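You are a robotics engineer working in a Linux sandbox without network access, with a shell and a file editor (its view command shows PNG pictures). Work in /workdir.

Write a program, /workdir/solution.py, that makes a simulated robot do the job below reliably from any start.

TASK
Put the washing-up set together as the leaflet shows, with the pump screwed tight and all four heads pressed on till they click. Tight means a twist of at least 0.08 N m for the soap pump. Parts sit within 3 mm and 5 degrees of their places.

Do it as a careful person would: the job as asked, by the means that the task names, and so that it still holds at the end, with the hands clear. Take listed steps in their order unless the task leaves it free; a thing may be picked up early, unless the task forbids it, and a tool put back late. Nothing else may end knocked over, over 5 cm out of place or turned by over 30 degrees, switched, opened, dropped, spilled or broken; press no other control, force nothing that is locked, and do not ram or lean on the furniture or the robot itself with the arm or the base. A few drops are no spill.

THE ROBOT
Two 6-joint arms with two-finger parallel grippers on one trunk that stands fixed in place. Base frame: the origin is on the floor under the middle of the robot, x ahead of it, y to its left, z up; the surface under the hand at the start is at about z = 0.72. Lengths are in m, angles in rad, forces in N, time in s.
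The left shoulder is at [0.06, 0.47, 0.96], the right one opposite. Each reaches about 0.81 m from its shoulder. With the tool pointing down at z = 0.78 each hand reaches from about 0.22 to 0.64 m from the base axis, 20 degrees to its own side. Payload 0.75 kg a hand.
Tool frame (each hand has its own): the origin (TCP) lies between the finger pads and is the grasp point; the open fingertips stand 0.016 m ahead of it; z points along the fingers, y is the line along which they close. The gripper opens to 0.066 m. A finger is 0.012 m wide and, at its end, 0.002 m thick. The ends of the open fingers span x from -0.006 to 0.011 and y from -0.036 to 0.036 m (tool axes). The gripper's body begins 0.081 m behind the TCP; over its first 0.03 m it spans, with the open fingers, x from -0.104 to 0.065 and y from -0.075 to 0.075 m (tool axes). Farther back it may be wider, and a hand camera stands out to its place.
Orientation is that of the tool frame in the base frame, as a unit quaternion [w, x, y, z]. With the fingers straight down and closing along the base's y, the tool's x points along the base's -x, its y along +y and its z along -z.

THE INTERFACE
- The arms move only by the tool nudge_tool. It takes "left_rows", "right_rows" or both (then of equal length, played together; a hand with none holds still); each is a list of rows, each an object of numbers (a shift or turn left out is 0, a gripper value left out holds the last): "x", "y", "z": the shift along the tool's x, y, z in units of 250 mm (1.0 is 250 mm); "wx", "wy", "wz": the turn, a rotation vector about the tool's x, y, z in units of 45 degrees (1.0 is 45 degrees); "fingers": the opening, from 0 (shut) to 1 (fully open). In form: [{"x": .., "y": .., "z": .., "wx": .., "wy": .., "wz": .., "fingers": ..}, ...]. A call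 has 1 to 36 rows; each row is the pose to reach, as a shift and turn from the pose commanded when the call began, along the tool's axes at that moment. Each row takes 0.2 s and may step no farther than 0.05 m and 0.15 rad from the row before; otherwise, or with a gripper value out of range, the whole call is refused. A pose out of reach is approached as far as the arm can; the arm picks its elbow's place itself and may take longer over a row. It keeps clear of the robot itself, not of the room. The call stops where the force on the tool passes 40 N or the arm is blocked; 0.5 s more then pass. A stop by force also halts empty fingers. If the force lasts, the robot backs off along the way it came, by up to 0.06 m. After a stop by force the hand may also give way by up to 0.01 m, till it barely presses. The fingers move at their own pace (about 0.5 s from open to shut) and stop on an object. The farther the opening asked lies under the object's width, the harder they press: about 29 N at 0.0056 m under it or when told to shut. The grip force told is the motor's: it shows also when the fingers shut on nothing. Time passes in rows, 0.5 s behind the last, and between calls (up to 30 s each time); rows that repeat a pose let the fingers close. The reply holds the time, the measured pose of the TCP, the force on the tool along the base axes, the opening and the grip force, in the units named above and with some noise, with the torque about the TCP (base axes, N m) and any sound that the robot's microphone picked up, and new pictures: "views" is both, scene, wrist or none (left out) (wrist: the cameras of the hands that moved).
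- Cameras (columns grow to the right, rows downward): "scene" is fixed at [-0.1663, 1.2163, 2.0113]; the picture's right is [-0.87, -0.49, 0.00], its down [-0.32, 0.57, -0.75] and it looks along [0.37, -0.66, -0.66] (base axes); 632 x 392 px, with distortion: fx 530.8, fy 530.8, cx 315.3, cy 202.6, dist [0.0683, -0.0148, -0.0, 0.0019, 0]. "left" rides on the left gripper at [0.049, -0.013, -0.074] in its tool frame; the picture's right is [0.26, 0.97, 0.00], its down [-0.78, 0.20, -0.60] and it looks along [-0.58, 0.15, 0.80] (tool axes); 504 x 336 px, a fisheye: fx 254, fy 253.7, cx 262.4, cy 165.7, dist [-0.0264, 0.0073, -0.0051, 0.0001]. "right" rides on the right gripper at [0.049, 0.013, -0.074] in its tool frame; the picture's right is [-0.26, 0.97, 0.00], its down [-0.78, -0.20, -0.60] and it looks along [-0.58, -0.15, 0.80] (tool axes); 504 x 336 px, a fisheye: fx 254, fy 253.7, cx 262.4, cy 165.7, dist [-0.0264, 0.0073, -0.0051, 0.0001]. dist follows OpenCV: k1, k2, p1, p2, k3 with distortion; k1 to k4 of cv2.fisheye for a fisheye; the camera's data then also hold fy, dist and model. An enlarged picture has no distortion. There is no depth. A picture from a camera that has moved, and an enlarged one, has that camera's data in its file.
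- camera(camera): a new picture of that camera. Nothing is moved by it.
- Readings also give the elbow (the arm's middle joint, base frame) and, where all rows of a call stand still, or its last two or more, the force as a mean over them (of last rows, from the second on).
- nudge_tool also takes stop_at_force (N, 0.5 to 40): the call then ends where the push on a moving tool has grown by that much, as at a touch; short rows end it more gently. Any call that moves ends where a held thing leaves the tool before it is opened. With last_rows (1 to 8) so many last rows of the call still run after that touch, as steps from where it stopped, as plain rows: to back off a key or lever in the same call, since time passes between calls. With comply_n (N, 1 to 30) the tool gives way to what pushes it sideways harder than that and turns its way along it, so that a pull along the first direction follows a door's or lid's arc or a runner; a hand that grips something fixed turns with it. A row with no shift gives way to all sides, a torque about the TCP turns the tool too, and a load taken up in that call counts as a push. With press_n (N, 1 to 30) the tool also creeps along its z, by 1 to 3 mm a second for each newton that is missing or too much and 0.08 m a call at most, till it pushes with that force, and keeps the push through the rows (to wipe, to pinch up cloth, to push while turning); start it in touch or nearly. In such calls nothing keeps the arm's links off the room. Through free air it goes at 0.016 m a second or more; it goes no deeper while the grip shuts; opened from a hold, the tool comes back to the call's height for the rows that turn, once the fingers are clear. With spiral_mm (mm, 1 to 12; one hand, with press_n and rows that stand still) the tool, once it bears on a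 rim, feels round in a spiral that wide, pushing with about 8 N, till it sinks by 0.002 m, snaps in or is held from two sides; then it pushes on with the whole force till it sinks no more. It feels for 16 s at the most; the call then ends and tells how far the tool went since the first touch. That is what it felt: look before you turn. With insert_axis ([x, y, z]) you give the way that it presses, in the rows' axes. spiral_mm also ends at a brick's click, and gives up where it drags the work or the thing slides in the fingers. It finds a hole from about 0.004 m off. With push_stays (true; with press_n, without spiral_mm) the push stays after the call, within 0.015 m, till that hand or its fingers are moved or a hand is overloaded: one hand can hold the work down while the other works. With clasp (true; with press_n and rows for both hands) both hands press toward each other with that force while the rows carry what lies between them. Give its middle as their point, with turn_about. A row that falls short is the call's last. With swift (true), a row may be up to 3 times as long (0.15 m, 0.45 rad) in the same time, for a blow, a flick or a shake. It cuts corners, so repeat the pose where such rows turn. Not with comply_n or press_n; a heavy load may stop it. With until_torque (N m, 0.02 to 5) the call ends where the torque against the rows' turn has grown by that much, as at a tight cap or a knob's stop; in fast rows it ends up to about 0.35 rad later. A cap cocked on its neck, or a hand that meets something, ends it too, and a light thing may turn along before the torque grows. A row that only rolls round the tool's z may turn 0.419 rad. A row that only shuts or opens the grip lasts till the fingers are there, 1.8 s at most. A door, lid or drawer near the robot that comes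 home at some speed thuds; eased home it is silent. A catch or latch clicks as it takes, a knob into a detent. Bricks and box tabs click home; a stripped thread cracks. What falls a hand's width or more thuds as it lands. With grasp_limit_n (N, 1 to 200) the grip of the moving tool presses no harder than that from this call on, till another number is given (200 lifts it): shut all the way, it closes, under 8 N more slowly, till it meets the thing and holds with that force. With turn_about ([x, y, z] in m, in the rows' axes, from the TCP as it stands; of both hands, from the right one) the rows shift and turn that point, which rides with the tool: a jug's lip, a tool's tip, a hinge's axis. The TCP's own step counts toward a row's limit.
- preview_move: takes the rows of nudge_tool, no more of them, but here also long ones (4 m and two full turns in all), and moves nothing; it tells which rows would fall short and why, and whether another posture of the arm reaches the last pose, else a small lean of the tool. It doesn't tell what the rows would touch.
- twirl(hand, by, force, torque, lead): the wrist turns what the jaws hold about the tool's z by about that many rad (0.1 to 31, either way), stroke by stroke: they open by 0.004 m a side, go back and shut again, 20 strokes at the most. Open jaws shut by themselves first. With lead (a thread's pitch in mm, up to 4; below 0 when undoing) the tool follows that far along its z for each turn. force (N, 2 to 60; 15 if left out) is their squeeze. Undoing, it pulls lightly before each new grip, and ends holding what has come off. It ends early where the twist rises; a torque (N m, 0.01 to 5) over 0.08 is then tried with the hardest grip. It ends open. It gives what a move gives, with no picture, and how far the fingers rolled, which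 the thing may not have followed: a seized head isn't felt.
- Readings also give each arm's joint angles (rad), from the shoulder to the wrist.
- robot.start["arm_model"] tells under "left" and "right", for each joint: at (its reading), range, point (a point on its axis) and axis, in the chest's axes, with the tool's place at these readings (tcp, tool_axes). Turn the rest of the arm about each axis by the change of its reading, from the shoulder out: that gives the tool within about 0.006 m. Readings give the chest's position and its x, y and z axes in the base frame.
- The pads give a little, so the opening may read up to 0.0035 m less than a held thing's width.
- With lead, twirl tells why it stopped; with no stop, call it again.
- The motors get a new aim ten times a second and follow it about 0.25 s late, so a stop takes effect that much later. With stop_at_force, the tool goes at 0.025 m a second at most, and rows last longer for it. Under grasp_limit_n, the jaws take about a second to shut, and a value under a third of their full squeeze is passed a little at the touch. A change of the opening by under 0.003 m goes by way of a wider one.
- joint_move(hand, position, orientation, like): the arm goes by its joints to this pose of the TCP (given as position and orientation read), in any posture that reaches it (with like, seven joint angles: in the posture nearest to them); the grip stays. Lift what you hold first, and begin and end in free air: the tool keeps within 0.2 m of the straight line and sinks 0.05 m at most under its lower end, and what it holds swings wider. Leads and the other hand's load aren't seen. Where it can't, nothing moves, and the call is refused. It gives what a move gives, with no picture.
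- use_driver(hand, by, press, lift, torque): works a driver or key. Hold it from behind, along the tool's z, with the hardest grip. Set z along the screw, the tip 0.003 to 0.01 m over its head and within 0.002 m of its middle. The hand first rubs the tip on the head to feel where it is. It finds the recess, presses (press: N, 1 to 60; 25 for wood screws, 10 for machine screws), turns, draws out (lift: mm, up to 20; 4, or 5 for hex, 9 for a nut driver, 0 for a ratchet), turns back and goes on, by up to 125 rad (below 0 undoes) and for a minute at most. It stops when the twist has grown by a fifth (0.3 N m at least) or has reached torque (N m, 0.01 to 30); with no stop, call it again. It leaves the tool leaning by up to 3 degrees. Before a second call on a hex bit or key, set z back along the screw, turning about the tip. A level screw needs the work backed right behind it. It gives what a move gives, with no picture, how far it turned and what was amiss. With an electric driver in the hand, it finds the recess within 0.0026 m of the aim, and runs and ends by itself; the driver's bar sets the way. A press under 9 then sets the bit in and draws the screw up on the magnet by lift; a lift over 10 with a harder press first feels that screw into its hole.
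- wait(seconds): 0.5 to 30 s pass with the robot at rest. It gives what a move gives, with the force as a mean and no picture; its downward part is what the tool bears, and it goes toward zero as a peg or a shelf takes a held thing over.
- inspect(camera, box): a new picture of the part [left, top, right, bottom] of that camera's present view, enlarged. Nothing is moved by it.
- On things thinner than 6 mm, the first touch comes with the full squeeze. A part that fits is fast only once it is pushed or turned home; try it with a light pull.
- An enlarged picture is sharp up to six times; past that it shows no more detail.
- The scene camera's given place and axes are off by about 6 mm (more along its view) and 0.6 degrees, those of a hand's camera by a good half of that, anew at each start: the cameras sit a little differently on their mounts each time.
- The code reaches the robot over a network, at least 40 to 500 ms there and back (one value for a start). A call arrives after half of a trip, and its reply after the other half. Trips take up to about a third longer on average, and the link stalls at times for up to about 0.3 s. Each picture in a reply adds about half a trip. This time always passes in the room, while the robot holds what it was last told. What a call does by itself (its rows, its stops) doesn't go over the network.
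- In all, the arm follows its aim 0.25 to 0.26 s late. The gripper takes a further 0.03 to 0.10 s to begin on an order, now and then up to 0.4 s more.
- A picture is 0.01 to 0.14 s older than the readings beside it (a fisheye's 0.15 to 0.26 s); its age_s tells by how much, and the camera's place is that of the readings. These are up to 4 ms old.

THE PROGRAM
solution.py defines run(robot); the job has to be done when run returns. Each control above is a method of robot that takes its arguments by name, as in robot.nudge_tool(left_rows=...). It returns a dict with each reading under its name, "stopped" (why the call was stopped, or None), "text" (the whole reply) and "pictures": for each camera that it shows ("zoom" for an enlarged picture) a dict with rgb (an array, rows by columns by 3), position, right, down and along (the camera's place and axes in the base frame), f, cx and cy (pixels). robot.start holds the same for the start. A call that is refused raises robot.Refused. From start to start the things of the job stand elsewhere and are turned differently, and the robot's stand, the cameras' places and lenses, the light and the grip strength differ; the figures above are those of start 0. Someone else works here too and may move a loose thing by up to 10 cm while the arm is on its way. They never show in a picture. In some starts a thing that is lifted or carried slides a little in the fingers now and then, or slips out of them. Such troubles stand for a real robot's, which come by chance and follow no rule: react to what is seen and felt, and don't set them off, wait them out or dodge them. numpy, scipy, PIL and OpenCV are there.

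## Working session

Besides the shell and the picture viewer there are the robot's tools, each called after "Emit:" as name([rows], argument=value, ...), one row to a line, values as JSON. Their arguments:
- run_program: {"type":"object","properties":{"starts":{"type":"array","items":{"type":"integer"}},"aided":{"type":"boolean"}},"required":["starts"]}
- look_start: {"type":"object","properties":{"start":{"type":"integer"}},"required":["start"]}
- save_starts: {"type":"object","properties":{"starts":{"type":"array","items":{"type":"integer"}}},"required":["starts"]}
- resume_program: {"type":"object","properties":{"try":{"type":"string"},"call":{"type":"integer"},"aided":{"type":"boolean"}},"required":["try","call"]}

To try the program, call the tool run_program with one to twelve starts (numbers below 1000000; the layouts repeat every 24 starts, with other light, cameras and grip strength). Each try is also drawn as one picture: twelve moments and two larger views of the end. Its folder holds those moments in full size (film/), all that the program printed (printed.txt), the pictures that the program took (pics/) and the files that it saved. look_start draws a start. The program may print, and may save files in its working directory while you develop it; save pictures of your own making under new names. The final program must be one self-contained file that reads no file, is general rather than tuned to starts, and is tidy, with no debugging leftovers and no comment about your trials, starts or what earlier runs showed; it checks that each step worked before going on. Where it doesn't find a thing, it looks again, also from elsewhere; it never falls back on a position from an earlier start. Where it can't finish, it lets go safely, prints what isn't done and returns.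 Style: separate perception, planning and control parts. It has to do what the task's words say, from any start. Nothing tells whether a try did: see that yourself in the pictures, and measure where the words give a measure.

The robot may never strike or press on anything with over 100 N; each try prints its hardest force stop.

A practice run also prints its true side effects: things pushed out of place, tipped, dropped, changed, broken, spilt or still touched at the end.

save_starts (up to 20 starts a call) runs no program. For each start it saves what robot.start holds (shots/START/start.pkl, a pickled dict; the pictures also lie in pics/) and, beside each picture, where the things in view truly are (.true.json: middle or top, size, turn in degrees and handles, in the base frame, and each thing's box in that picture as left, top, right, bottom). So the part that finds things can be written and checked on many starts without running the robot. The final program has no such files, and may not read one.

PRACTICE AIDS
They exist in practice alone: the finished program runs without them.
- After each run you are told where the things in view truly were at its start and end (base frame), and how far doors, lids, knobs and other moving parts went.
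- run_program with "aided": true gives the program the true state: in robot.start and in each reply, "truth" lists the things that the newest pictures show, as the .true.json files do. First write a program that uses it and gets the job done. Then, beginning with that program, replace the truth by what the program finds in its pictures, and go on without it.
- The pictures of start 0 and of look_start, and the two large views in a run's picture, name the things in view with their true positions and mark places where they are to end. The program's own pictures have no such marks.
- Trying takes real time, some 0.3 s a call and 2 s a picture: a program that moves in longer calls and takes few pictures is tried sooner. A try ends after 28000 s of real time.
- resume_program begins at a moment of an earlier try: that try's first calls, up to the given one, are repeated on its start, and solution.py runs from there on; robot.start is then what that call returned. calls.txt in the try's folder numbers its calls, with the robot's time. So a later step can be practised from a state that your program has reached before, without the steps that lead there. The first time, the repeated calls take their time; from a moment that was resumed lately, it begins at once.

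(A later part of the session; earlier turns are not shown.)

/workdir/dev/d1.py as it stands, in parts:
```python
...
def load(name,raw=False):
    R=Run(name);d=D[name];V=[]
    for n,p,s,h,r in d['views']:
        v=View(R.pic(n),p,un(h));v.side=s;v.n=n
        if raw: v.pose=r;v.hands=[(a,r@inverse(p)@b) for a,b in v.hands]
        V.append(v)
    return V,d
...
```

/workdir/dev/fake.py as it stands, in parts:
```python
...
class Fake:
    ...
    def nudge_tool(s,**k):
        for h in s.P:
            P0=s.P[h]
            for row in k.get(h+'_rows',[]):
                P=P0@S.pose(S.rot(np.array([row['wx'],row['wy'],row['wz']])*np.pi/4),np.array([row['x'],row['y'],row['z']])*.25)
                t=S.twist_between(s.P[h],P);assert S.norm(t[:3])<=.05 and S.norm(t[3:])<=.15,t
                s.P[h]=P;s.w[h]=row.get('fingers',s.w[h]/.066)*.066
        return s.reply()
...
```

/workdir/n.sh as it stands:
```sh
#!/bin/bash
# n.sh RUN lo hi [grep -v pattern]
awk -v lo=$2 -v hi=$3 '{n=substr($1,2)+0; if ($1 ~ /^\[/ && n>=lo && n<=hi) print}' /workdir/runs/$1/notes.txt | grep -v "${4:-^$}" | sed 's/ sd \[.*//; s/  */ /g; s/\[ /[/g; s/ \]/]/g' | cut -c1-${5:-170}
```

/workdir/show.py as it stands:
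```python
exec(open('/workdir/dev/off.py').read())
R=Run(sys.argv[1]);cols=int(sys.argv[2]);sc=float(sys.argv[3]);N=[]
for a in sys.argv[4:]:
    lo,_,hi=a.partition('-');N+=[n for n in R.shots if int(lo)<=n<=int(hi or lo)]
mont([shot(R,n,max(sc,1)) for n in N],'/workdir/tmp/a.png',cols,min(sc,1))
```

View /workdir/tmp/a.png

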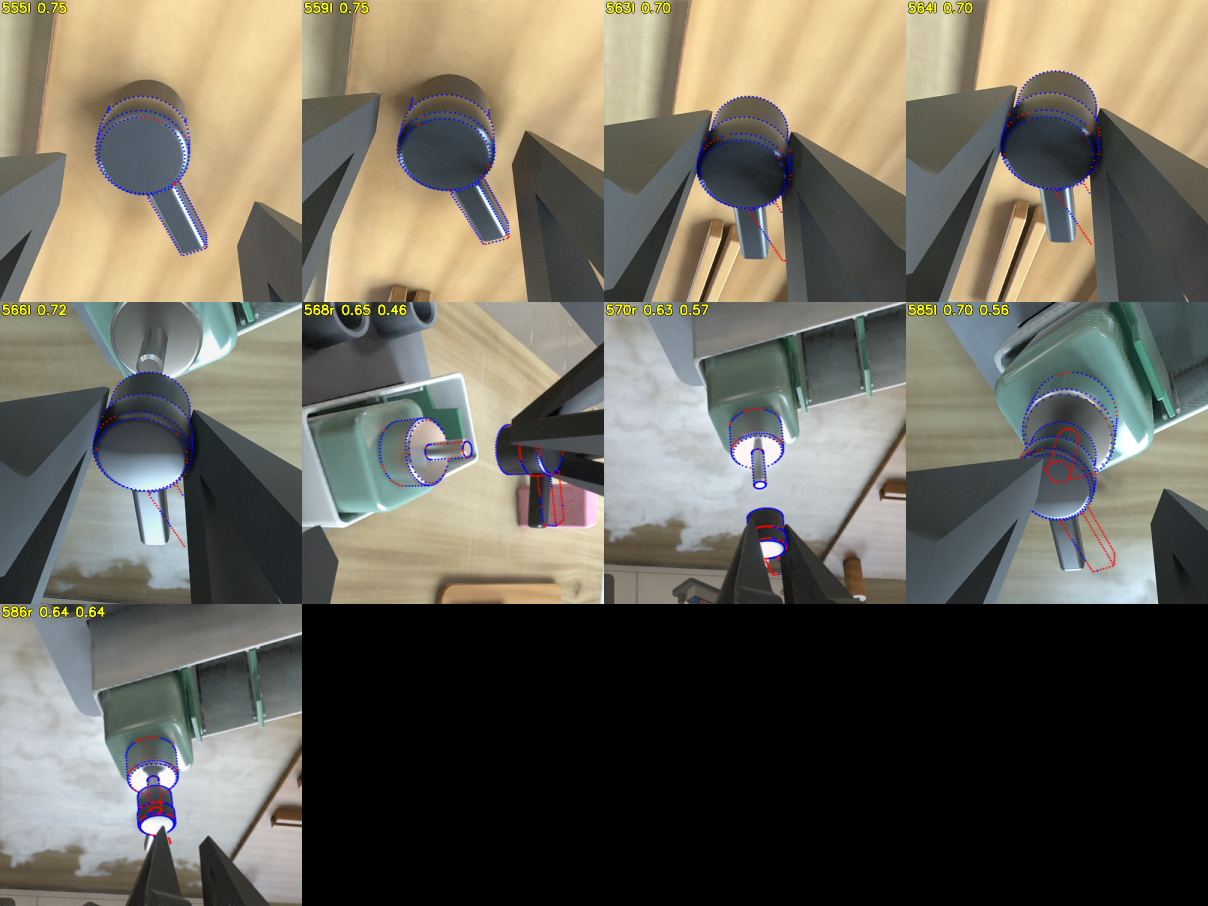

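```bash
cd /workdir && cat > solution.py <<'E'
def run(robot):
    for k in range(22):
        r = robot.nudge_tool(left_rows=[{"wz": 0.1 / 0.785}] * 4)
        t = {t['name']: t for t in r.get('truth') or []}
        extra = [l for l in r['text'].split('\n') if 'heard' in l]
        print(k, r['left_moment'][2], t['soap pump']['yaw'], t['green soap dispenser']['yaw'], extra or '', end='; ')
E
```

```text
(no output)
```

Emit:
resume_program(try="026_start0", call=483, aided=true)

```text
start 0: the program ran to its end; ended at 973 s after 22 calls; force stops 0; side effects: st pump is still touched; picture: runs/027_start0/film.png
truly, at the start (base frame, m): stone sink stand middle [0.373, 0.003, 0.748], turned 129.0 degrees; white sponge holder middle [0.66, 0.41, 0.76], turned 174.0 degrees; green divider middle [0.493, 0.225, 0.768], turned -90.0 degrees; green divider middle [0.552, 0.225, 0.768], turned -90.0 degrees; green soap dispenser middle [0.376, 0.419, 0.744], turned 6.0 degrees; pink sponge block middle [0.37, 0.311, 0.762], turned 104.0 degrees; blue scouring block middle [0.621, 0.326, 0.771], turned 25.0 degrees; teal tipped brush handle middle [0.695, -0.385, 0.784], turned -90.0 degrees; orange tipped brush handle middle [0.695, -0.225, 0.784], turned -90.0 degrees; purple tipped brush handle middle [0.695, -0.305, 0.784], turned -90.0 degrees; soap pump middle [0.562, 0.457, 0.736], turned 17.0 degrees; pump head middle [0.595, 0.152, 0.73], turned -121.0 degrees; teal bottle brush head middle [0.538, -0.256, 0.764], turned 35.0 degrees; orange pot brush head middle [0.556, -0.471, 0.745], turned 179.0 degrees; purple sponge head middle [0.395, -0.287, 0.739], turned 77.0 degrees; beech drying board middle [0.6, 0.295, 0.749],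 turned -90.0 degrees
truly, at the end (base frame, m): stone sink stand middle [0.345, 0.028, 0.748], turned 117.0 degrees; white sponge holder middle [0.367, 0.041, 0.763], turned 117.0 degrees; green divider middle [0.372, 0.031, 0.775], turned 27.0 degrees; green divider middle [0.355, 0.065, 0.775], turned -153.0 degrees; green soap dispenser middle [0.382, 0.007, 0.787], turned -63.0 degrees; pink sponge block middle [0.37, 0.311, 0.762], turned 104.0 degrees; blue scouring block middle [0.622, 0.325, 0.771], turned 25.0 degrees; teal tipped brush handle middle [0.695, -0.385, 0.784], turned -90.0 degrees; orange tipped brush handle middle [0.695, -0.225, 0.784], turned -90.0 degrees; purple tipped brush handle middle [0.695, -0.305, 0.784], turned -90.0 degrees; soap pump middle [0.381, 0.007, 0.807], turned 88.0 degrees; pump head middle [0.595, 0.152, 0.73], turned -121.0 degrees; teal bottle brush head middle [0.538, -0.256, 0.764], turned 35.0 degrees; orange pot brush head middle [0.556, -0.471, 0.745], turned 179.0 degrees; purple sponge head middle [0.395, -0.287, 0.739], turned 77.0 degrees; beech drying board middle [0.601, 0.294, 0.749], turned -90.0 degrees
0 0.2 80.0 -72.0 ; 1 0.28 78.0 -73.0 ; 2 0.31 78.0 -73.0 ; 3 0.43 77.0 -73.0 ; 4 0.15 78.0 -73.0 ; 5 0.27 78.0 -73.0 ; 6 0.17 78.0 -73.0 ; 7 0.05 88.0 -63.0 ; 8 0.16 83.0 -67.0 ; 9 0.25 79.0 -72.0 ; 10 0.07 79.0 -72.0 ; 11 0.08 79.0 -72.0 ; 12 0.17 79.0 -72.0 ; 13 0.02 88.0 -63.0 ; 14 0.0 88.0 -63.0 ; 15 0.0 88.0 -63.0 ; 16 0.01 88.0 -63.0 ; 17 0.02 88.0 -63.0 ; 18 0.02 88.0 -63.0 ; 19 0.05 88.0 -63.0 ; 20 0.01 88.0 -63.0 ; 21 0.02 88.0 -63.0 ;
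```

```bash
cd /workdir && cat src/f_vision.py src/h_finding.py
```

```text
def camera_pose(picture):
    axes = np.array([picture["right"], picture["down"], picture["along"]]).T
    return pose(Rotation.from_matrix(axes).as_matrix(), picture["position"])


def blur(image, sigma):
    return cv2.GaussianBlur(image, (0, 0), sigma)


def sample(image, pixels, shrunk=1):
    """The values at an array of pixel places, in an image shrunk so many times; zero outside it."""
    flat = ((pixels.reshape(-1, pixels.shape[-2], 2) + 0.5) / shrunk - 0.5).astype(np.float32)
    values = cv2.remap(image, np.clip(flat, -2, 9999), None, cv2.INTER_LINEAR)
    return values.reshape(pixels.shape[:-1] + image.shape[2:])


def shrink(image, times):
    return image if times == 1 else cv2.resize(image, None, fx=1 / times, fy=1 / times, interpolation=cv2.INTER_AREA)


class View:
    """One enlarged picture, free of distortion, and where it was taken from."""

    CONTRAST = 0.025
    OPPONENTS = np.array([[1 / 3, 1 / 3, 1 / 3], [1.2, -1.2, 0], [0.5, 0.5, -1]], np.float32)
    HUES = np.array([[0.58, 0.23, -0.81], [0.81, -1.39, 0.58], [1 / 3, 1 / 3, 1 / 3]], np.float32)

    def __init__(self, picture, at, hands, side=None, joints=None):
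        self.rgb, self.focal = np.asarray(picture["rgb"]), picture["f"]
        self.centre = np.array([picture["cx"], picture["cy"]])
        self.size = np.array(self.rgb.shape[1::-1])
        self.pose, self.hands, self.side, self.joints = at, hands, side, joints
        self._maps = {}

    @property
    def eye(self):
        return self.pose[:3, 3]

    def project(self, points):
        """Pixel places and depths of points in the base frame."""
        local = (points - self.eye) @ self.pose[:3, :3]
        depth = np.maximum(local[..., 2:], 1e-4)
        return local[..., :2] / depth * self.focal + self.centre, depth

    def ray(self, pixels):
        slope = (np.asarray(pixels) - self.centre) / self.focal
        return unit(slope @ self.pose[:3, :2].T + self.pose[:3, 2])

    def frames(self, points):
        pixels = self.project(points)[0]
        return np.all((pixels > 3) & (pixels < self.size - 4), axis=-1)

    def shows(self, points, blockers):
        """Which points lie in the picture with neither a hand nor a blocker before them."""
        seen = self.frames(points)
        seen[seen] = in_sight(self.eye, points[seen], self.hands + blockers)
        return seen

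    @cached_property
    def edges(self):
        """Colour gradients in double-angle form, and their energy, relative to the brightness."""
        image = blur(self.rgb.astype(np.float32), 0.9)
        light = blur(image.mean(axis=2), 6) + 0.25 * image.mean() + 1
        channels = cv2.transform(image, self.OPPONENTS)
        gx, gy = (cv2.Sobel(channels, -1, *order, scale=1 / 8) for order in ((1, 0), (0, 1)))
        xx, yy, xy = (np.einsum("ijk,ijk->ij", a, b) / light ** 2 for a, b in ((gx, gx), (gy, gy), (gx, gy)))
        return np.dstack([xx - yy, 2 * xy, xx + yy]).astype(np.float32)

    def edges_at(self, pixels, width):
        """Edge directions smeared over so many pixels; a lone edge peaks near one."""
        shrunk = width / 1.5
        if width not in self._maps:
            directions = shrink(self.edges[..., :2] / (self.edges[..., 2:] + self.CONTRAST ** 2), shrunk)
            self._maps[width] = blur(directions, 1.5) * np.float32(np.hypot(1, shrunk))
        return sample(self._maps[width], pixels, shrunk)

    @cached_property
    def looks(self):
        """Warmth, tint, brightness against the surroundings and roughness, at a third of the size."""
        logs = np.log(shrink(self.rgb.astype(np.float32), 3) + 4)
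        warmth, tint, light = cv2.split(cv2.transform(logs, self.HUES))
        xx, xy, energy = cv2.split(blur(shrink(self.edges, 3), 1))
        return np.dstack([warmth, tint, light - blur(light, 14), np.log(np.maximum(energy - np.hypot(xx, xy), 1e-8)) / 2])

    def _density(self, colour):
        mean, deviation = np.array(LOOKS[colour], np.float32)
        return (1 + np.sum(((self.looks - mean) / deviation) ** 2, axis=2) / 8) ** -6 / deviation.prod()

    def likeness(self, colour):
        """For each pixel the chance that it shows this colour rather than the table or a board."""
        if colour not in self._maps:
            ground = sum(weight * self._density(wood) for wood, weight in GROUND.items() if wood != colour) + 15
            self._maps[colour] = 1 - ground / (ground + self._density(colour))
        return self._maps[colour]

    def uncovered(self, shapes):
        """A map that is one where none of the shapes shows, at a third of the size."""
        mask = np.ones(self.looks.shape[:2], np.float32)
        for shape, at in shapes:
            pixels, depth = self.project(apply(at, shape.corners))
            pixels = pixels[depth[:, 0] > 10 * MM]
            if len(pixels) > 2:
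                cv2.fillConvexPoly(mask, cv2.convexHull((pixels / 3).astype(np.int32)), 0)
        return cv2.erode(mask, np.ones((3, 3)))

    def free_memory(self):
        self._maps.clear()
        vars(self).pop("edges", None)


def in_sight(eye, points, blockers):
    seen = np.ones(len(points), bool)
    for shape, at in blockers:
        back = inverse(at)
        seen[seen] = ~shape.hides(apply(back, eye), apply(back, points[seen]))
    return seen


def colour_agreement(sights, shape, at, shifts=np.zeros((1, 3))):
    """How well the views show a shape's colours at a pose, after each of the shifts."""
    points, normals, colours = (values[::3] for values in shape.spots)
    points, normals = apply(at, points), normals @ at[:3, :3].T
    found = {}
    for view, blockers in sights:
        seen = np.sum(normals * unit(view.eye - points), axis=1) > 0.3
        seen[seen] = view.shows(points[seen], [(shape, at)] + blockers)
        for colour in set(colours[seen]):
            pixels = view.project(points[seen & (colours == colour)] + shifts[:, None])[0]
            found.setdefault(colour, []).append(sample(view.likeness(colour), pixels, 3))
    found = [np.hstack(values) for values in found.values()]
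    weights = np.sqrt([values.shape[1] for values in found])
    logs = sum((w * np.log(values.mean(axis=1) + 0.02) for w, values in zip(weights, found)), np.full(len(shifts), -2.0))
    return np.exp(logs / (weights.sum() + 0.5))


def doubled(normals):
    return np.stack([normals[:, 0] ** 2 - normals[:, 1] ** 2, 2 * normals[:, 0] * normals[:, 1]], axis=1)


class Outline:
    """The edges of a shape that one view shows when the shape is at about a given pose."""

    def __init__(self, view, shape, at, blockers, most=2000):
        self.view = view
        index = shape.edges_facing(apply(inverse(at), view.eye))
        index = index[shape.edge_sharp[index]]
        stride = 1 + len(index) // most
        index = index[::stride]
        self.index = index[view.shows(apply(at, shape.edge_points[index]), [(shape, at)] + blockers)]
        self.points, self.steps = shape.edge_points[self.index], shape.edge_steps[self.index] * stride
        self.put(at)

    def put(self, at):
        """Project the edges at this pose, and work out how their pixels move with it."""
        view, points = self.view, apply(at, self.points)
        self.pixels, depth = view.project(points)
        along = view.project(points + self.steps @ at[:3, :3].T)[0] - self.pixels
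        self.lengths, self.normals = norm(along, axis=1), unit(along)[:, ::-1] * [1, -1]
        slide = (view.focal * view.pose[:3, :2].T
                 - (self.pixels - view.centre)[..., None] * view.pose[:3, 2]) / depth[..., None]
        self.flow = np.concatenate([slide, np.cross((points - at[:3, 3])[:, None], slide)], axis=2)
        self.scale = view.focal / np.median(depth) if len(depth) else 1.0

    def score(self, twists, width, count=120):
        """How well the smeared edges of the picture agree after each of many small twists."""
        share = (np.arange(count) + 0.5) / count * self.lengths.sum()
        some = np.searchsorted(np.cumsum(self.lengths), share)
        pixels = self.pixels[some] + (twists @ self.flow[some].reshape(-1, 6).T).reshape(len(twists), -1, 2)
        found = self.view.edges_at(pixels, width)
        return np.clip(np.einsum("ijk,jk->ij", found, doubled(self.normals[some])), -0.2, 1).mean(axis=1)

    def match(self, reach):
        """For each edge point the way along its normal to an edge of the picture, and a weight."""
        reach = int(max(reach, 0.8 * MM * self.scale))
        offsets = np.arange(-reach - 1, reach + 2.0)
        found = sample(self.view.edges, self.pixels[:, None] + self.normals[:, None] * offsets[:, None])
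        strength = np.sqrt(np.maximum(np.einsum("ijk,ik->ij", found[..., :2], doubled(self.normals)), 0))
        before, here, after = strength[:, :-2], strength[:, 1:-1], strength[:, 2:]
        peak = (here > before) & (here >= after)
        way = offsets[1:-1] + np.where(peak, (before - after) / np.minimum(2 * (before - 2 * here + after), -1e-9), 0)
        weight = peak * here ** 2 / (here ** 2 + View.CONTRAST ** 2) * np.exp(-2 * (way / reach) ** 2)
        best = np.arange(len(way)), weight.argmax(axis=1)
        return way[best], weight[best]


@dataclass
class Fit:
    pose: np.ndarray
    quality: float = 0.0                # the share of the expected edges that the pictures show
    twist: np.ndarray = None            # from the guess to where the pictures alone put it
    information: np.ndarray = None
    surprise: float = 0.0               # squared distance from the guess, in deviations


class Matcher:
    """Fits a shape to one or more views, starting from a guess with a covariance."""

    INDEPENDENT = 14        # an outline counts as no more than this many measurements

    def __init__(self, views, shape, guess, covariance, blockers=()):
        self.views, self.shape, self.blockers = views, shape, list(blockers)
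        self.guess, self.covariance = guess, covariance + spread(0.02, 0.01)
        self.stiffness = np.linalg.inv(self.covariance)
        self.random = np.random.default_rng(0)

    def outlines(self, at):
        found = (Outline(view, self.shape, at, self.blockers) for view in self.views)
        return [outline for outline in found if outline.lengths.sum() > 25]

    def fit(self):
        outlines = self.outlines(self.guess)
        if not outlines:
            return Fit(self.guess)
        fits = [self.refine(moved(self.guess, twist)) for twist in self._search(outlines)]
        return max(fits, key=lambda fit: fit.quality - 0.003 * fit.surprise)

    def _draw(self, covariance, count):
        return self.random.standard_normal((count, 6)) @ np.linalg.cholesky(covariance).T

    def _search(self, outlines):
        """A few distinct promising twists, from a swarm that narrows as the edges sharpen."""
        flow = np.concatenate([outline.flow for outline in outlines]).reshape(-1, 6)
        metric = flow.T @ flow / len(flow)
        unsure = np.sqrt(np.trace(metric @ self.covariance))
        swarm = np.vstack([np.zeros(6), self._draw(2 * self.covariance, 800)])
        for width in [w for w in (12, 6, 6, 3) if w < unsure / 1.5] + [3, 1.5, 1.5]:
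            score = np.mean([outline.score(swarm, width) for outline in outlines], axis=0)
            score -= 0.003 * np.sum(swarm @ self.stiffness * swarm, axis=1)
            leaders = self._distinct(swarm[np.argsort(-score)[:200]], metric, width, 12)
            step = np.linalg.inv(3 * self.stiffness + metric / (0.6 * width) ** 2)
            swarm = np.repeat(leaders, 50, axis=0)
            swarm = np.vstack([leaders, swarm + self._draw(step, len(swarm))])
        return self._distinct(np.vstack([leaders[:1], np.zeros(6), leaders]), metric, 3, 3)

    @staticmethod
    def _distinct(twists, metric, apart, count):
        chosen = []
        while len(twists) and len(chosen) < count:
            chosen.append(twists[0])
            away = twists - twists[0]
            twists = twists[np.sum(away @ metric * away, axis=1) > apart ** 2]
        return np.array(chosen)

    def refine(self, at):
        for reaches in ((7, 5, 5), (4, 3, 3)):
            outlines = self.outlines(at)
            if not outlines:
                return Fit(self.guess)
            for reach in reaches:
                information, pull, quality = self._equations(outlines, at, reach)
                away = twist_between(self.guess, at)
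                at = moved(at, np.linalg.solve(information + self.stiffness, pull - self.stiffness @ away))
        twist = away + np.linalg.solve(information + 1e-4 * self.stiffness, pull)
        away = twist_between(self.guess, at)
        return Fit(at, quality, twist, self._tempered(information, at), away @ self.stiffness @ away)

    def _equations(self, outlines, at, reach):
        information, pull, found, expected = np.zeros((6, 6)), np.zeros(6), 0.0, 0.0
        for outline in outlines:
            outline.put(at)
            way, weight = outline.match(reach)
            weight, length = weight * outline.lengths, outline.lengths.sum()
            found, expected = found + weight.sum(), expected + length
            variance = 0.4 ** 2 + (0.15 * MM * outline.scale) ** 2
            weight *= min(1 / 20, self.INDEPENDENT / length) / variance
            rows = np.einsum("ij,ijk->ik", outline.normals, outline.flow)
            information += rows.T @ (rows * weight[:, None])
            pull += rows.T @ (weight * way)
        return information, pull, found / expected

    def _tempered(self, information, at):
        """Apparent size tells little about distance, as the model's size is a little off."""
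        sight = apply(at, self.shape.middle) - self.views[0].eye
        along = np.r_[sight * 0.3 * MM / self.shape.radius, np.zeros(3)]
        return np.linalg.solve(np.eye(6) + information @ np.outer(along, along), information)


def in_the_way(eye, target, radius, shapes):
    """Those shapes that may hide something within the radius of the target."""
    near = []
    for shape, at in shapes:
        middle = apply(at, shape.middle) - eye
        along = np.clip(middle @ unit(target - eye), 0, norm(target - eye))
        if norm(middle - along * unit(target - eye)) < radius + shape.radius:
            near.append((shape, at))
    return near


class Finder:
    """Searches views for a part whose place is unknown: first by colour, then by shape."""

    CELL = 6 * MM
    SURE, LIKELY, POSSIBLE = 0.55, 0.42, 0.28
    FLAT = spread((3, 3, 1), (0.4, 0.4, 6)), 1.0
    LEANING = spread(3, 6), 0.9
    UNCALIBRATED = spread((8, 8, 4), (1, 1, 2)), 1.0

    def __init__(self, world, views):
        self.world, self.views = world, views

    def find(self, part, near=None, reach=0.15, most_views=4):
        """The best pose for the part and its score; the pose that it was last seen in takes part."""
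        others, best = self.world.shapes([part, *self.world.riders(part)]), (None, 0.0)
        if part in self.world.known:
            sights = self._sights(part, self.world.middle(part), others)[:most_views]
            best = max(best, *self._fits(part, self.world.pose(part), sights), key=lambda found: found[1])
        for spot in self._spots(part, near, reach):
            sights = self._sights(part, spot, others)[:most_views]
            for guess in self._guesses(part, spot, sights) if sights else ():
                best = max(best, *self._fits(part, guess, sights), key=lambda found: found[1])
            if best[1] > self.SURE:
                break
        self._free_memory()
        return best

    def _spots(self, part, near, reach, count=5):
        """Places at which the views agree on the part's colours, the best first."""
        world, grid = self.world, self._grid(self.CELL)
        heights = {round(apply(part.resting(rest, 0, UP), part.mark)[2] / 0.015) * 0.015 for rest in part.rests}
        grids = np.stack([grid + UP * (height + 4 * MM) for height in heights])
        covers = world.shapes([part, *world.riders(part), STAND, BEECH, WALNUT])
        points, _, colours = part.spots
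        size = np.sqrt(points[np.isin(colours, list(part.telling_colours))].var(axis=0).mean())
        votes, voters = np.zeros((2,) + grids.shape[:-1], np.float32)
        for view in self.views:
            sigma = np.clip(0.6 * size * view.focal / (view.eye[2] - TABLE) / 3, 1, 12)
            mask = view.uncovered(view.hands) * (0.25 + 0.75 * view.uncovered(covers))
            likeness = np.max([view.likeness(colour) for colour in part.telling_colours], axis=0)
            share, weight = blur(likeness * mask, sigma), blur(mask, sigma)
            found = sample(np.dstack([np.sqrt(share * weight), weight]), view.project(grids)[0], 3)
            votes, voters = votes + found[..., 0], voters + found[..., 1]
        evidence = votes / (voters + 0.5) * world.on_table(grid)
        if STAND in world.known and part is not STAND:
            evidence[:, np.all(np.abs(apply(inverse(world.pose(STAND)), grid)[..., :2]) < (0.103, 0.073), axis=-1)] *= 0.5
        for other in world.known & set(LOOSE) - {part, *world.riders(part), *world.held.values()}:
            evidence *= norm((grid - apply(world.pose(other), other.mark))[..., :2], axis=-1) > 0.55 * other.shape.radius
        if near is not None:
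            evidence *= norm((grid - near)[..., :2], axis=-1) < reach
        for _ in range(count):
            best = np.unravel_index(evidence.argmax(), evidence.shape)
            if evidence[best] > 0.12:
                yield grids[best]
            evidence *= norm((grid - grids[best])[..., :2], axis=-1) > 1.5 * size + 12 * MM

    def _sights(self, part, spot, others):
        """The views that show a spot, the best first, each with what may be in its way."""
        probes = spot + 0.7 * part.shape.radius * np.vstack([np.zeros(3), rot_z(np.arange(8) * np.pi / 4)[:, 0]])
        rated = []
        for view in self.views:
            if view.frames(probes).any():
                blockers = in_the_way(view.eye, spot, 1.5 * part.shape.radius, others)
                share = view.shows(probes, blockers).mean()
                if share > 0.3:
                    rated.append((share - norm(view.eye - spot), view, blockers))
        return [(view, blockers) for _, view, blockers in sorted(rated, key=lambda item: -item[0])]

    def _guesses(self, part, spot, sights, count=3):
        """The resting poses about a spot that suit the views best."""
        step = 1.2 * MM + 0.035 * part.shape.radius
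        twists = np.zeros((121, 6))
        twists[:, :2] = np.mgrid[-5:6, -5:6].reshape(2, -1).T * step
        floor, rated = (self.world.floor if part in LOOSE else lambda _: TABLE), []
        for rarity, rest in enumerate(part.rests):
            fold = part.fold if rest[0] in (0, 180) else 1
            turns = int(np.clip(np.ceil(part.shape.radius * 5 / step), 24, 36)) // fold if fold else 1
            for yaw in np.arange(turns) * 2 * np.pi / turns / max(fold, 1):
                at = part.resting(rest, yaw, spot, floor(spot))
                score = 0.6 * colour_agreement(sights[:3], part.shape, at, twists[:, :3])
                for view, blockers in sights[:3]:
                    outline = Outline(view, part.shape, at, blockers, 150)
                    if len(outline.index) > 5:
                        width = min((3, 6, 12), key=lambda w: abs(np.log(w / (step * outline.scale))))
                        score += outline.score(twists, width, 50) / len(sights[:3])
                rated.append((score.max() - 0.02 * rarity, moved(at, twists[score.argmax()])))
        rated.sort(key=lambda item: -item[0])
        chosen = []
        for score, at in rated:
            if score > 0.8 * rated[0][0] and all(norm(twist_between(at, other)[3:]) > 25 * DEG for other in chosen):
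                chosen.append(at)
        return [shift(z=floor(apply(at, part.mark)) - floor(spot)) @ at for at in chosen[:count]]

    def _fits(self, part, guess, sights):
        """The guess fitted to the views, once lying flat and once free to lean, with scores."""
        views = [view for view, _ in sights]
        blockers = list({id(shape): (shape, at) for _, near in sights for shape, at in near}.values())
        blockers += [(rider.shape, guess @ inverse(self.world.pose(part)) @ self.world.pose(rider))
                     for rider in self.world.riders(part)]
        about = carry_twist(apply(guess, part.mark), guess[:3, 3])
        for covariance, trust in (self.FLAT, self.LEANING) if part in LOOSE else (self.UNCALIBRATED,):
            fit = Matcher(views, part.shape, guess, about @ covariance @ about.T, blockers).fit()
            score = trust * fit.quality * (0.3 + 0.7 * np.sqrt(colour_agreement(sights, part.shape, fit.pose)[0]))
            yield fit.pose, score * self._plausibility(part, fit.pose)

    def _plausibility(self, part, at):
        """A loose part neither floats nor sinks in, and does not share its place with another."""
        world, middle = self.world, apply(at, part.shape.middle)
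        if part not in LOOSE or any(norm(apply(world.seated_pose(seat), part.shape.middle) - middle) < 15 * MM
                                    for seat in LEAFLET if seat.part is part and seat.on in world.riders(STAND)):
            return 1.0
        alone = all(norm(world.middle(other) - middle) > 15 * MM for other in world.known & set(LOOSE) - {part})
        return alone / (1 + (world.gap(part, at) / 0.02) ** 2)

    def find_board(self, board):
        """The boards lie square to the table and are redder than it."""
        grid = self._grid(self.CELL / 2) + UP * (TABLE + BOARD_THICKNESS)
        total = sum(sample(np.dstack([view.looks[..., 1].clip(-0.1, 0.05), np.ones_like(view.looks[..., 1])])
                           * view.uncovered(view.hands + self.world.shapes())[..., None], view.project(grid)[0], 3)
                    for view in self.views)
        size = np.ptp(board.shape.corners, axis=0)[1::-1]
        inner, edge, outer = (cv2.boxFilter(total, -1, tuple(((size + more) / self.CELL).astype(int) * 2 + 1),
                                            normalize=False) for more in (-0.03, 0, 0.03))
        inside, outside = (band[..., 0] / (band[..., 1] + 1) for band in (edge - inner, outer - edge))
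        contrast = (inside - outside) * self.world.on_table(grid, 0.03) * ((edge - inner)[..., 1] > 1500)
        best = None, 0.0
        for _ in range(3):
            spot = grid[np.unravel_index(contrast.argmax(), contrast.shape)]
            contrast *= norm(grid - spot, axis=-1) > 0.1
            sights = self._sights(board, spot, [])[:5]
            best = max(best, *self._fits(board, shift(*spot[:2], TABLE), sights), key=lambda found: found[1])
            self._free_memory()
        return best

    def _free_memory(self):
        for view in self.views:
            view.free_memory()

    @staticmethod
    def _grid(cell):
        return np.moveaxis(np.mgrid[0.15:0.95:cell, -0.7:0.7:cell, 0:1][..., 0], 0, -1)
```

```bash
cd /workdir && cat > dev/q2.py <<'E'
# q2.py RUN lo hi name: true pose in the stand's frame, when it changes
import sys, pickle, numpy as np
L = pickle.load(open(f'/workdir/runs/{sys.argv[1]}/log.pkl', 'rb'))
lo, hi = int(sys.argv[2]), int(sys.argv[3]); names = sys.argv[4:]
last = None; T = {}; out = []
for e in L:
    if e[0] == 'call' and e[4].get('truth'):
        for t in e[4]['truth']: T[t['name']] = t
        if not lo <= e[1] <= hi: continue
        S = T['stone sink stand']; a = np.radians(S['yaw']); R = np.array([[np.cos(a), np.sin(a)], [-np.sin(a), np.cos(a)]])
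        s = ' '.join("(%.0f %.0f %d y%d t%d)" % (*(R @ np.subtract(t['centre'], S['centre'])[:2] * 1000), t['centre'][2] * 1000, (t.get('yaw', 0) - S['yaw'] + 180) % 360 - 180, t.get('tilt', 0)) for n in names for t in e[4]['truth'] if n in t['name'])
        if s and s != last: out.append(f"{e[1]}{s}"); last = s
print(' '.join(out))
E
python dev/q2.py 026_start0 620 640 blue; python dev/q2.py 026_start0 672 740 pink; ./n.sh 026_start0 623 637 "view" 110;  ./n.sh 026_start0 675 709 "view" 110; python show.py 026_start0 4 0.6 624-636 676-684 707-709
```

```text
620(46 -26 821 y-180 t2) 621(46 -27 809 y-180 t2) 622(46 -28 797 y-179 t2) 623(48 -27 786 y-180 t2) 626(49 -27 783 y-180 t1) 627(46 -29 783 y-180 t1) 628(46 -29 785 y179 t1) 629(47 -29 783 y-180 t1) 630(46 -29 783 y-180 t1) 631(47 -27 780 y179 t1) 632(48 -28 779 y-180 t1) 633(47 -29 778 y-180 t0)
672(9 -27 823 y2 t1) 673(9 -27 810 y2 t2) 674(8 -29 799 y2 t1) 675(10 -27 786 y2 t1) 677(10 -27 785 y2 t1) 678(11 -28 784 y1 t2) 679(9 -27 784 y0 t2) 680(9 -27 780 y0 t2) 681(10 -27 778 y0 t0) 692(10 -27 779 y0 t1) 693(11 -28 779 y0 t1) 694(10 -27 779 y0 t1) 695(9 -28 779 y1 t2) 697(8 -29 779 y1 t2) 702(7 -28 779 y1 t2) 703(10 -26 784 y1 t3) 704(10 -26 781 y1 t3) 705(10 -27 779 y1 t3) 706(12 -27 778 y1 t0) 717(12 -27 779 y1 t0) 719(11 -27 779 y1 t0) 720(10 -26 781 y0 t4) 722(9 -27 781 y0 t4) 724(9 -26 780 y0 t4) 728(7 -27 783 y1 t1) 729(9 -29 784 y1 t2) 730(9 -28 785 y1 t2) 731(7 -27 783 y1 t1) 732(8 -29 781 y1 t1) 733(9 -29 779 y1 t1) 734(9 -29 778 y1 t0)
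[623] line l miss [0.52 -1.37 0.31] [-0.3 -0. -0.1] z 827.42 F [-0.2, 0.0, 3.7]
[623] lower to 8.0 h 7.69 lat [0.57 -1.77 0.]
[624] see l blue block q 0.67 sur 5.61 d [-0.52 -2.26 -0.3 -1.94 0.13 0.02]
[625] see r holder q 0.66 sur 0.08 d [0.03 -0.04 -0.03 -0.03 -0.02 -0.03]
[625] see r blue block q 0.77 sur 1.35 d [-3.03 -0.26 -0.36 -0.04 2.49 0.44]
[626] line l miss [1.58 -1.47 2.22] [-0.3 -0.6 -0.1] z 824.9 F [-3.6, 5.9, 3.2]
[627] line l miss [-0.73 0.56 0.38] [0.2 0.2 -0.1] z 824.91 F [-4.6, 5.1, 2.3]
[628] line l miss [-0.49 0.8 -1.08] [-0.1 -0. 0.2] z 826.37 F [-6.0, 8.3, 0.9]
[629] line l miss [-0.3 -0.08 1.19] [-0.1 0.1 -0.2] z 824.88 F [7.2, -10.1, -2.9]
[630] line l miss [-0.46 0.53 -2.92] [0.1 0.3 0.2] z 824.8 F [1.1, -2.3, 3.2]
[631] line l miss [1.18 0.8 -2.39] [0.3 -0.2 0.4] z 821.77 F [-0.9, 1.0, 2.9]
[632] line l miss [0.6 0.06 -0.69] [-0. -0.2 -0.1] z 820.45 F [-2.6, 3.8, 4.6]
[632] lower to 0.3 h 0.16 lat [0.83 0.04 -0.]
[633] grip left 54.0 -> 54.0 0.2
[634] line l miss [-0.32 -0.09 0.14] [-0.1 0.1 -0.] z 860.46 F [3.8, -5.9, -5.4]
[635] see l holder q 0.72 sur 1.39 d [0.07 -0.12 0.15 -0. -0.06 0.17]
[635] see l blue block q 0.7 sur 5.06 d [2.54 0.59 0.21 -0.51 -0.18 -1.05]
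[636] see r holder q 0.67 sur 0.45 d [-0.06 0.05 0.18 -0. -0.02 -0.02]
[636] see r blue block q 0.74 sur 12.02 d [-0.37 -0.11 0.14 0.02 0.59 0.46]
[636] FITTED blue block [0. -1.7 0.3] [0.6 0.3 -0.7]
[636] STATE pink block cpu 33 real 402
[675] line l miss [-0.3 -0.76 0.68] [-0. 0.2 0.1] z 827.19 F [0.3, -0.4, 4.2]
[675] lower to 8.0 h 7.81 lat [-0.57 -0.81 0.01]
[676] see l pink block q 0.69 sur 1.28 d [-0.17 -3.51 0. -2.86 -0.01 1.64]
[677] see r holder q 0.72 sur 1.88 d [0.42 -0.06 0.18 -0.06 -0.05 -0.05]
[677] see r pink block q 0.61 sur 3.76 d [-1. 0.35 -0.36 0.48 0.29 -0.05]
[678] line l miss [0.82 -0.76 1.59] [0.2 -0. -0.2] z 824.61 F [-9.0, 12.3, 0.5]
[679] line l miss [0.43 0.83 0.37] [-0.4 0.1 0.2] z 824.77 F [-7.8, 12.2, 0.3]
[680] line l miss [0.57 1.07 0.57] [-0.1 0.3 0.2] z 821.21 F [3.3, -4.6, 1.9]
[680] lower to 0.3 h 1.04 lat [0.18 0.97 -0.01]
[681] grip left 54.0 -> 54.0 0.1
[682] line l miss [1.19 -0.19 0.84] [0.1 -0.5 -0.] z 859.42 F [-0.4, 0.2, -6.8]
[683] see l holder q 0.83 sur 1.63 d [-0.49 -0.25 0.2 0.01 0.1 0.11]
[683] see l pink block q 0.81 sur 5.36 d [-0.89 1.95 0.37 -0.61 -0.35 -0.14]
[684] see r holder q 0.75 sur 0.82 d [0.24 0.17 -0.01 -0.01 -0.02 -0.02]
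[684] see r pink block q 0.71 sur 4.75 d [-3.05 2.47 0.17 1.86 2.68 -1.06]
[684] FITTED pink block [3.2 0.6 -0.2] [1.6 -2.2 -1.4]
[684] PLAN pink block exact 0.4 l p[0 0 72] a0 t3
[687] see l pink block q 0.78 sur 3.83 d [-0.36 -3.55 1.9 -2.7 -0.7 0.61]
[688] line l miss [0.88 0.49 0.19] [-0.3 -0.2 0.3] z 846.4 F [10.3, -14.2, -3.0]
[688] lower to 25.0 h 24.77 lat [0.87 0.48 -0.04]
[689] line l miss [-0.51 0.9 -1.56] [0.2 -0. 0.] z 834.96 F [1.1, -2.2, 4.0]
[690] line l miss [-0.73 -0.99 0.51] [0. 0.1 -0.1] z 821.45 F [1.0, -0.5, 3.6]
[690] lower to 0.0 h -0.14 lat [-0.74 -1. 0.06]
[691] see l pink block q 0.78 sur 0.89 d [0.61 -0.33 -0.57 -0.53 -0.63 -0.26]
[692] grip left 0.0 -> 45.0 28.6
[693] line l miss [0.11 -0.13 -0.09] [-0.2 -0. 0.1] z 821.03 F [-2.8, 2.8, 4.0]
[694] see l pink block q 0.73 sur 1.12 d [0.31 -1.06 -0.17 -0.35 -0.43 -0.]
[695] line l miss [0.32 -0.35 0.58] [0.1 -0.1 -0.2] z 821.33 F [-8.6, 11.7, 0.8]
[696] see l pink block q 0.71 sur 0.14 d [0.07 -0.33 -0.02 -0.28 -0.08 -0.03]
[698] see r holder q 0.66 sur 0.88 d [0.02 0.64 -0.28 0.36 -0.17 -0.06]
[698] see r pink block q 0.81 sur 15.9 d [0.25 5.37 -1.26 4.88 0.5 0.34]
[700] see r holder q 0.76 sur 2.87 d [0.86 0.16 -0.24 -0.18 -0.03 -0.07]
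[700] see r pink block q 0.75 sur 1.42 d [0.66 -2.02 -0.08 -1.93 -0. 0.47]
[700] lower to 8.0 h 1.1 lat [-0.5 -1.98 0.]
[701] see l pink block q 0.72 sur 0.71 d [2.38 -4.41 -0.29 -3.65 -1.89 -0.34]
[702] see r holder q 0.77 sur 1.2 d [0.45 0.17 -0.25 -0.05 0. -0.03]
[702] see r pink block q 0.69 sur 2.08 d [-0.18 -0.23 -0.73 0.23 0.18 -0.06]
[703] line l miss [0.49 0.01 0.62] [0. 0.1 0.2] z 825.8 F [-8.1, 10.2, 0.0]
[704] line l miss [0.21 0.28 -0.39] [-0. 0. 0.2] z 823.18 F [-5.7, 8.7, 2.8]
[705] line l miss [-0.11 0.43 -0.02] [0.2 0.1 -0.] z 821.22 F [2.1, -4.6, 5.7]
[705] lower to 0.3 h -0.21 lat [-0.29 0.65 -0.]
[706] grip left 54.0 -> 54.0 0.2
[707] line l miss [1.35 -1.07 3.] [-0.1 -0.4 -0.2] z 857.02 F [0.1, -1.2, -6.4]
[708] see l holder q 0.83 sur 1.42 d [-0.08 0.09 0.08 0.1 -0.01 0.23]
[708] see l pink block q 0.83 sur 9.54 d [-1. 3.06 0.51 -0.7 -0.42 0.]
[709] see r holder q 0.79 sur 1.45 d [0.08 0.27 -0.02 -0.04 0.02 0.01]
[709] see r pink block q 0.82 sur 0.85 d [-1.21 0.83 -0.29 0.26 1.75 -0.27]
[709] FITTED pink block [3.5 -0.9 -0.3] [1.4 -0.3 -0.2]
[709] PLAN pink block exact 0.4 l p[0 0 72] a0 t2
```

View /workdir/tmp/a.png

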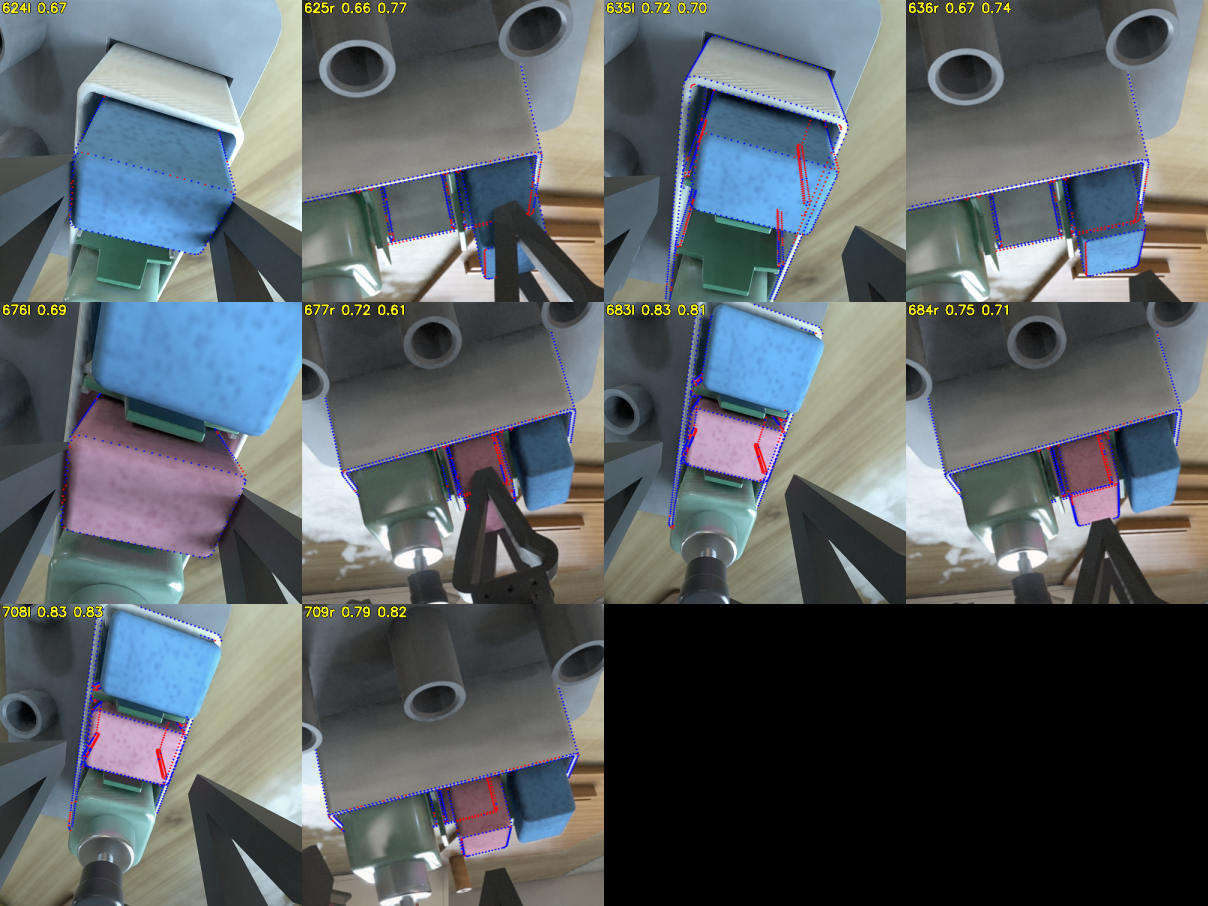

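```bash
cd /workdir && python dev/q2.py 026_start0 597 623 blue; python dev/q2.py 026_start0 647 675 pink; ./n.sh 026_start0 598 612 "view\|line" 110;  ./n.sh 026_start0 648 659 "view\|line" 110; sed -n 40,128p src/b_shape.py; python show.py 026_start0 4 0.6 599-610 649-658
```

```text
597(139 -382 771 y-92 t0) 598(138 -381 772 y-92 t1) 599(141 -380 788 y-92 t1) 600(139 -382 812 y-92 t1) 601(139 -382 813 y-92 t1) 602(138 -383 813 y-92 t1) 603(46 -28 881 y-180 t1) 605(47 -29 882 y-180 t1) 607(48 -28 883 y-180 t1) 609(47 -27 872 y-180 t2) 610(47 -29 862 y-180 t2) 611(47 -26 859 y-180 t2) 612(48 -28 856 y-180 t2) 613(48 -29 852 y-179 t2) 614(45 -28 843 y-180 t2) 615(46 -26 840 y-180 t2) 616(47 -26 838 y-180 t2) 617(48 -27 836 y-180 t2) 618(47 -27 834 y-180 t2) 619(46 -28 832 y-180 t2) 620(46 -26 821 y-180 t2) 621(46 -27 809 y-180 t2) 622(46 -28 797 y-179 t2) 623(48 -27 786 y-180 t2)
647(241 -151 762 y-13 t0) 648(241 -152 763 y-13 t0) 649(242 -150 782 y-13 t0) 650(240 -152 803 y-13 t1) 652(240 -153 803 y-13 t1) 653(10 -29 884 y0 t1) 657(10 -30 883 y0 t1) 659(8 -29 872 y2 t1) 660(8 -28 870 y2 t1) 661(10 -27 866 y2 t1) 662(9 -27 865 y2 t1) 663(10 -27 861 y2 t1) 664(7 -28 859 y2 t1) 665(8 -28 857 y2 t1) 666(9 -27 856 y2 t1) 667(9 -27 853 y2 t1) 668(9 -27 841 y2 t1) 669(9 -27 839 y2 t1) 670(9 -27 834 y2 t1) 671(9 -27 832 y2 t1) 672(9 -27 823 y2 t1) 673(9 -27 810 y2 t2) 674(8 -29 799 y2 t1) 675(10 -27 786 y2 t1)
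[598] grip left 0.0 -> 45.0 28.8
[601] see l blue block q 0.74 sur 1.46 d [-0.15 1.13 0.02 0.77 0.33 -0.04]
[602] see l blue block q 0.76 sur 0.05 d [0.01 0.06 -0.06 0.02 0.03 0.01]
[604] see l blue block q 0.7 sur 1.29 d [0.02 -0.02 0.2 -0.33 -0.15 -0.04]
[606] see r holder q 0.76 sur 1.66 d [0.52 -0.39 -0.8 0.22 0.16 0.13]
[606] see r blue block q 0.88 sur 7.83 d [-2.25 4.46 -0.05 3.79 1.46 0.38]
[608] see r holder q 0.8 sur 0.96 d [0. -0.49 -0.28 -0.17 -0.1 0.03]
[608] see r blue block q 0.94 sur 1.13 d [3.19 -2.95 1.24 -2.49 -2.41 -0.32]
[611] lower to 83.0 h 81.24 lat [0.85 0.84 -0.01]
[648] grip left 0.0 -> 45.0 29.5
[651] see l pink block q 0.63 sur 0.36 d [0.25 -0.2 0.31 -0.45 -0.24 0.09]
[652] see l pink block q 0.65 sur 1.49 d [0.04 0.04 -0.05 0.16 0.01 -0.02]
[654] see l pink block q 0.66 sur 0.2 d [-0.02 0.14 0.09 -0. -0. -0.02]
[656] see r holder q 0.72 sur 1.39 d [-0.2 0.83 -0.49 0.08 -0.05 -0.07]
[656] see r pink block q 0.78 sur 8.93 d [-0.78 3.32 -0.19 3.68 1.14 0.24]
[658] see r holder q 0.77 sur 1.29 d [0.35 0.11 -0.63 -0.12 -0.01 -0.03]
[658] see r pink block q 0.87 sur 1.39 d [2.31 -3.67 0.77 -3.18 -1.78 -1.65]
[659] lower to 93.0 h 93.97 lat [-2.24 -0.07 0.01]
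        quads, colours, edges = [], [], []
        for piece in pieces:
            self._skin(piece, quads, colours, edges)
        self.quads, self.colours = np.array(quads), np.array(colours)
        cross = np.cross(self.quads[:, 2] - self.quads[:, 0], self.quads[:, 3] - self.quads[:, 1])
        self.normals, self.areas = unit(cross), norm(cross, axis=1) / 2
        self._sample_edges(edges, spacing)
        real = self.areas > 1e-10
        self.quads, self.colours = self.quads[real], self.colours[real]
        self.normals, self.areas = self.normals[real], self.areas[real]
        self.corners = np.unique(self.quads.reshape(-1, 3).round(6), axis=0)
        self.middle = (self.corners.min(axis=0) + self.corners.max(axis=0)) / 2
        self.radius = norm(self.corners - self.middle, axis=1).max()

    @staticmethod
    def _skin(piece, quads, colours, edges):
        rings, bands = [], []
        for item in piece:
            if isinstance(item, str):
                colour = item
            else:
                rings.append(item)
                bands.append(colour)
        rings = np.array(rings)
        rings = rings[:, norm(rings - np.roll(rings, -1, axis=1), axis=2).max(axis=0) > 1e-5]
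        ends = np.broadcast_to(rings[[0, -1]].mean(axis=1, keepdims=True), (2,) + rings.shape[1:])
        rings = np.concatenate([ends[:1], rings, ends[1:]])
        count = rings.shape[1]
        for level, band in enumerate(bands + [colour]):
            low, high = rings[level], rings[level + 1]
            for k in range(count):
                here, after = len(quads), (k + 1) % count
                quads.append((low[k], low[after], high[after], high[k]))
                colours.append(band)
                edges.append((low[after], high[after], here, here - k + after))
                if level:
                    edges.append((low[k], low[after], here, here - count))

    def _sample_edges(self, edges, spacing):
        start, end, one, other = map(np.array, zip(*edges))
        length = norm(end - start, axis=1)
        bend = np.sum(self.normals[one] * self.normals[other], axis=1)
        marked = (bend < self.CREASE) | (self.colours[one] != self.colours[other])
        keep = np.flatnonzero((length > 5e-5) & (marked | (np.abs(bend) < 0.9999)))
        counts = np.maximum(1, np.round(length[keep] / spacing + 0.01)).astype(int)
        index = np.repeat(keep, counts)
        along = np.concatenate([(np.arange(n) + 0.5) / n for n in counts])[:, None]
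        self.edge_points = start[index] * (1 - along) + end[index] * along
        self.edge_steps = (end - start)[index] / np.repeat(counts, counts)[:, None]
        self.edge_normals = np.stack([self.normals[one[index]], self.normals[other[index]]])
        self.edge_colours = np.stack([self.colours[one[index]], self.colours[other[index]]])
        self.edge_marked = marked[index]
        self.edge_sharp = ~np.isin(self.edge_colours, ("bristle", "cut")).any(axis=0)

    def edges_facing(self, eye):
        """Indices of the edge points on outlines and creases as seen from eye."""
        front = np.sum(self.edge_normals * (eye - self.edge_points), axis=2) > 0
        return np.flatnonzero((front[0] != front[1]) | (self.edge_marked & front[0]))

    def hides(self, eye, points, slack=0.4 * MM):
        """Which of the points lie behind this surface as seen from eye."""
        hidden = np.zeros(len(points), bool)
        rays = points - eye
        near = norm(np.cross(unit(rays), self.middle - eye), axis=1) < self.radius
        if not near.any():
            return hidden
        height = np.sum(self.normals * (eye - self.quads[:, 0]), axis=1)
        front = height > 0
        quads = (self.quads[front] - eye).astype(np.float32)
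        rays = rays[near].astype(np.float32)
        inside = rays @ self.normals[front].T.astype(np.float32) < -(height[front] + slack)
        for k in range(4):
            side = np.cross(quads[:, k], quads[:, (k + 1) % 4] - quads[:, k])
            inside &= rays @ side.T <= 0
        hidden[near] = inside.any(axis=1)
        return hidden

    def scatter(self, count):
        """Points spread over the surface, with their normals and colours."""
        share = (np.arange(count) + 0.5) / count * self.areas.sum()
        index = np.searchsorted(np.cumsum(self.areas), share)
        s, t = ((np.arange(count)[:, None] * [0.7548776662, 0.5698402910]) % 1).T[..., None]
        q = self.quads[index]
        points = (q[:, 0] * (1 - s) + q[:, 1] * s) * (1 - t) + (q[:, 3] * (1 - s) + q[:, 2] * s) * t
        return points, self.normals[index], self.colours[index]

    @cached_property
    def spots(self):
        return self.scatter(400)
```

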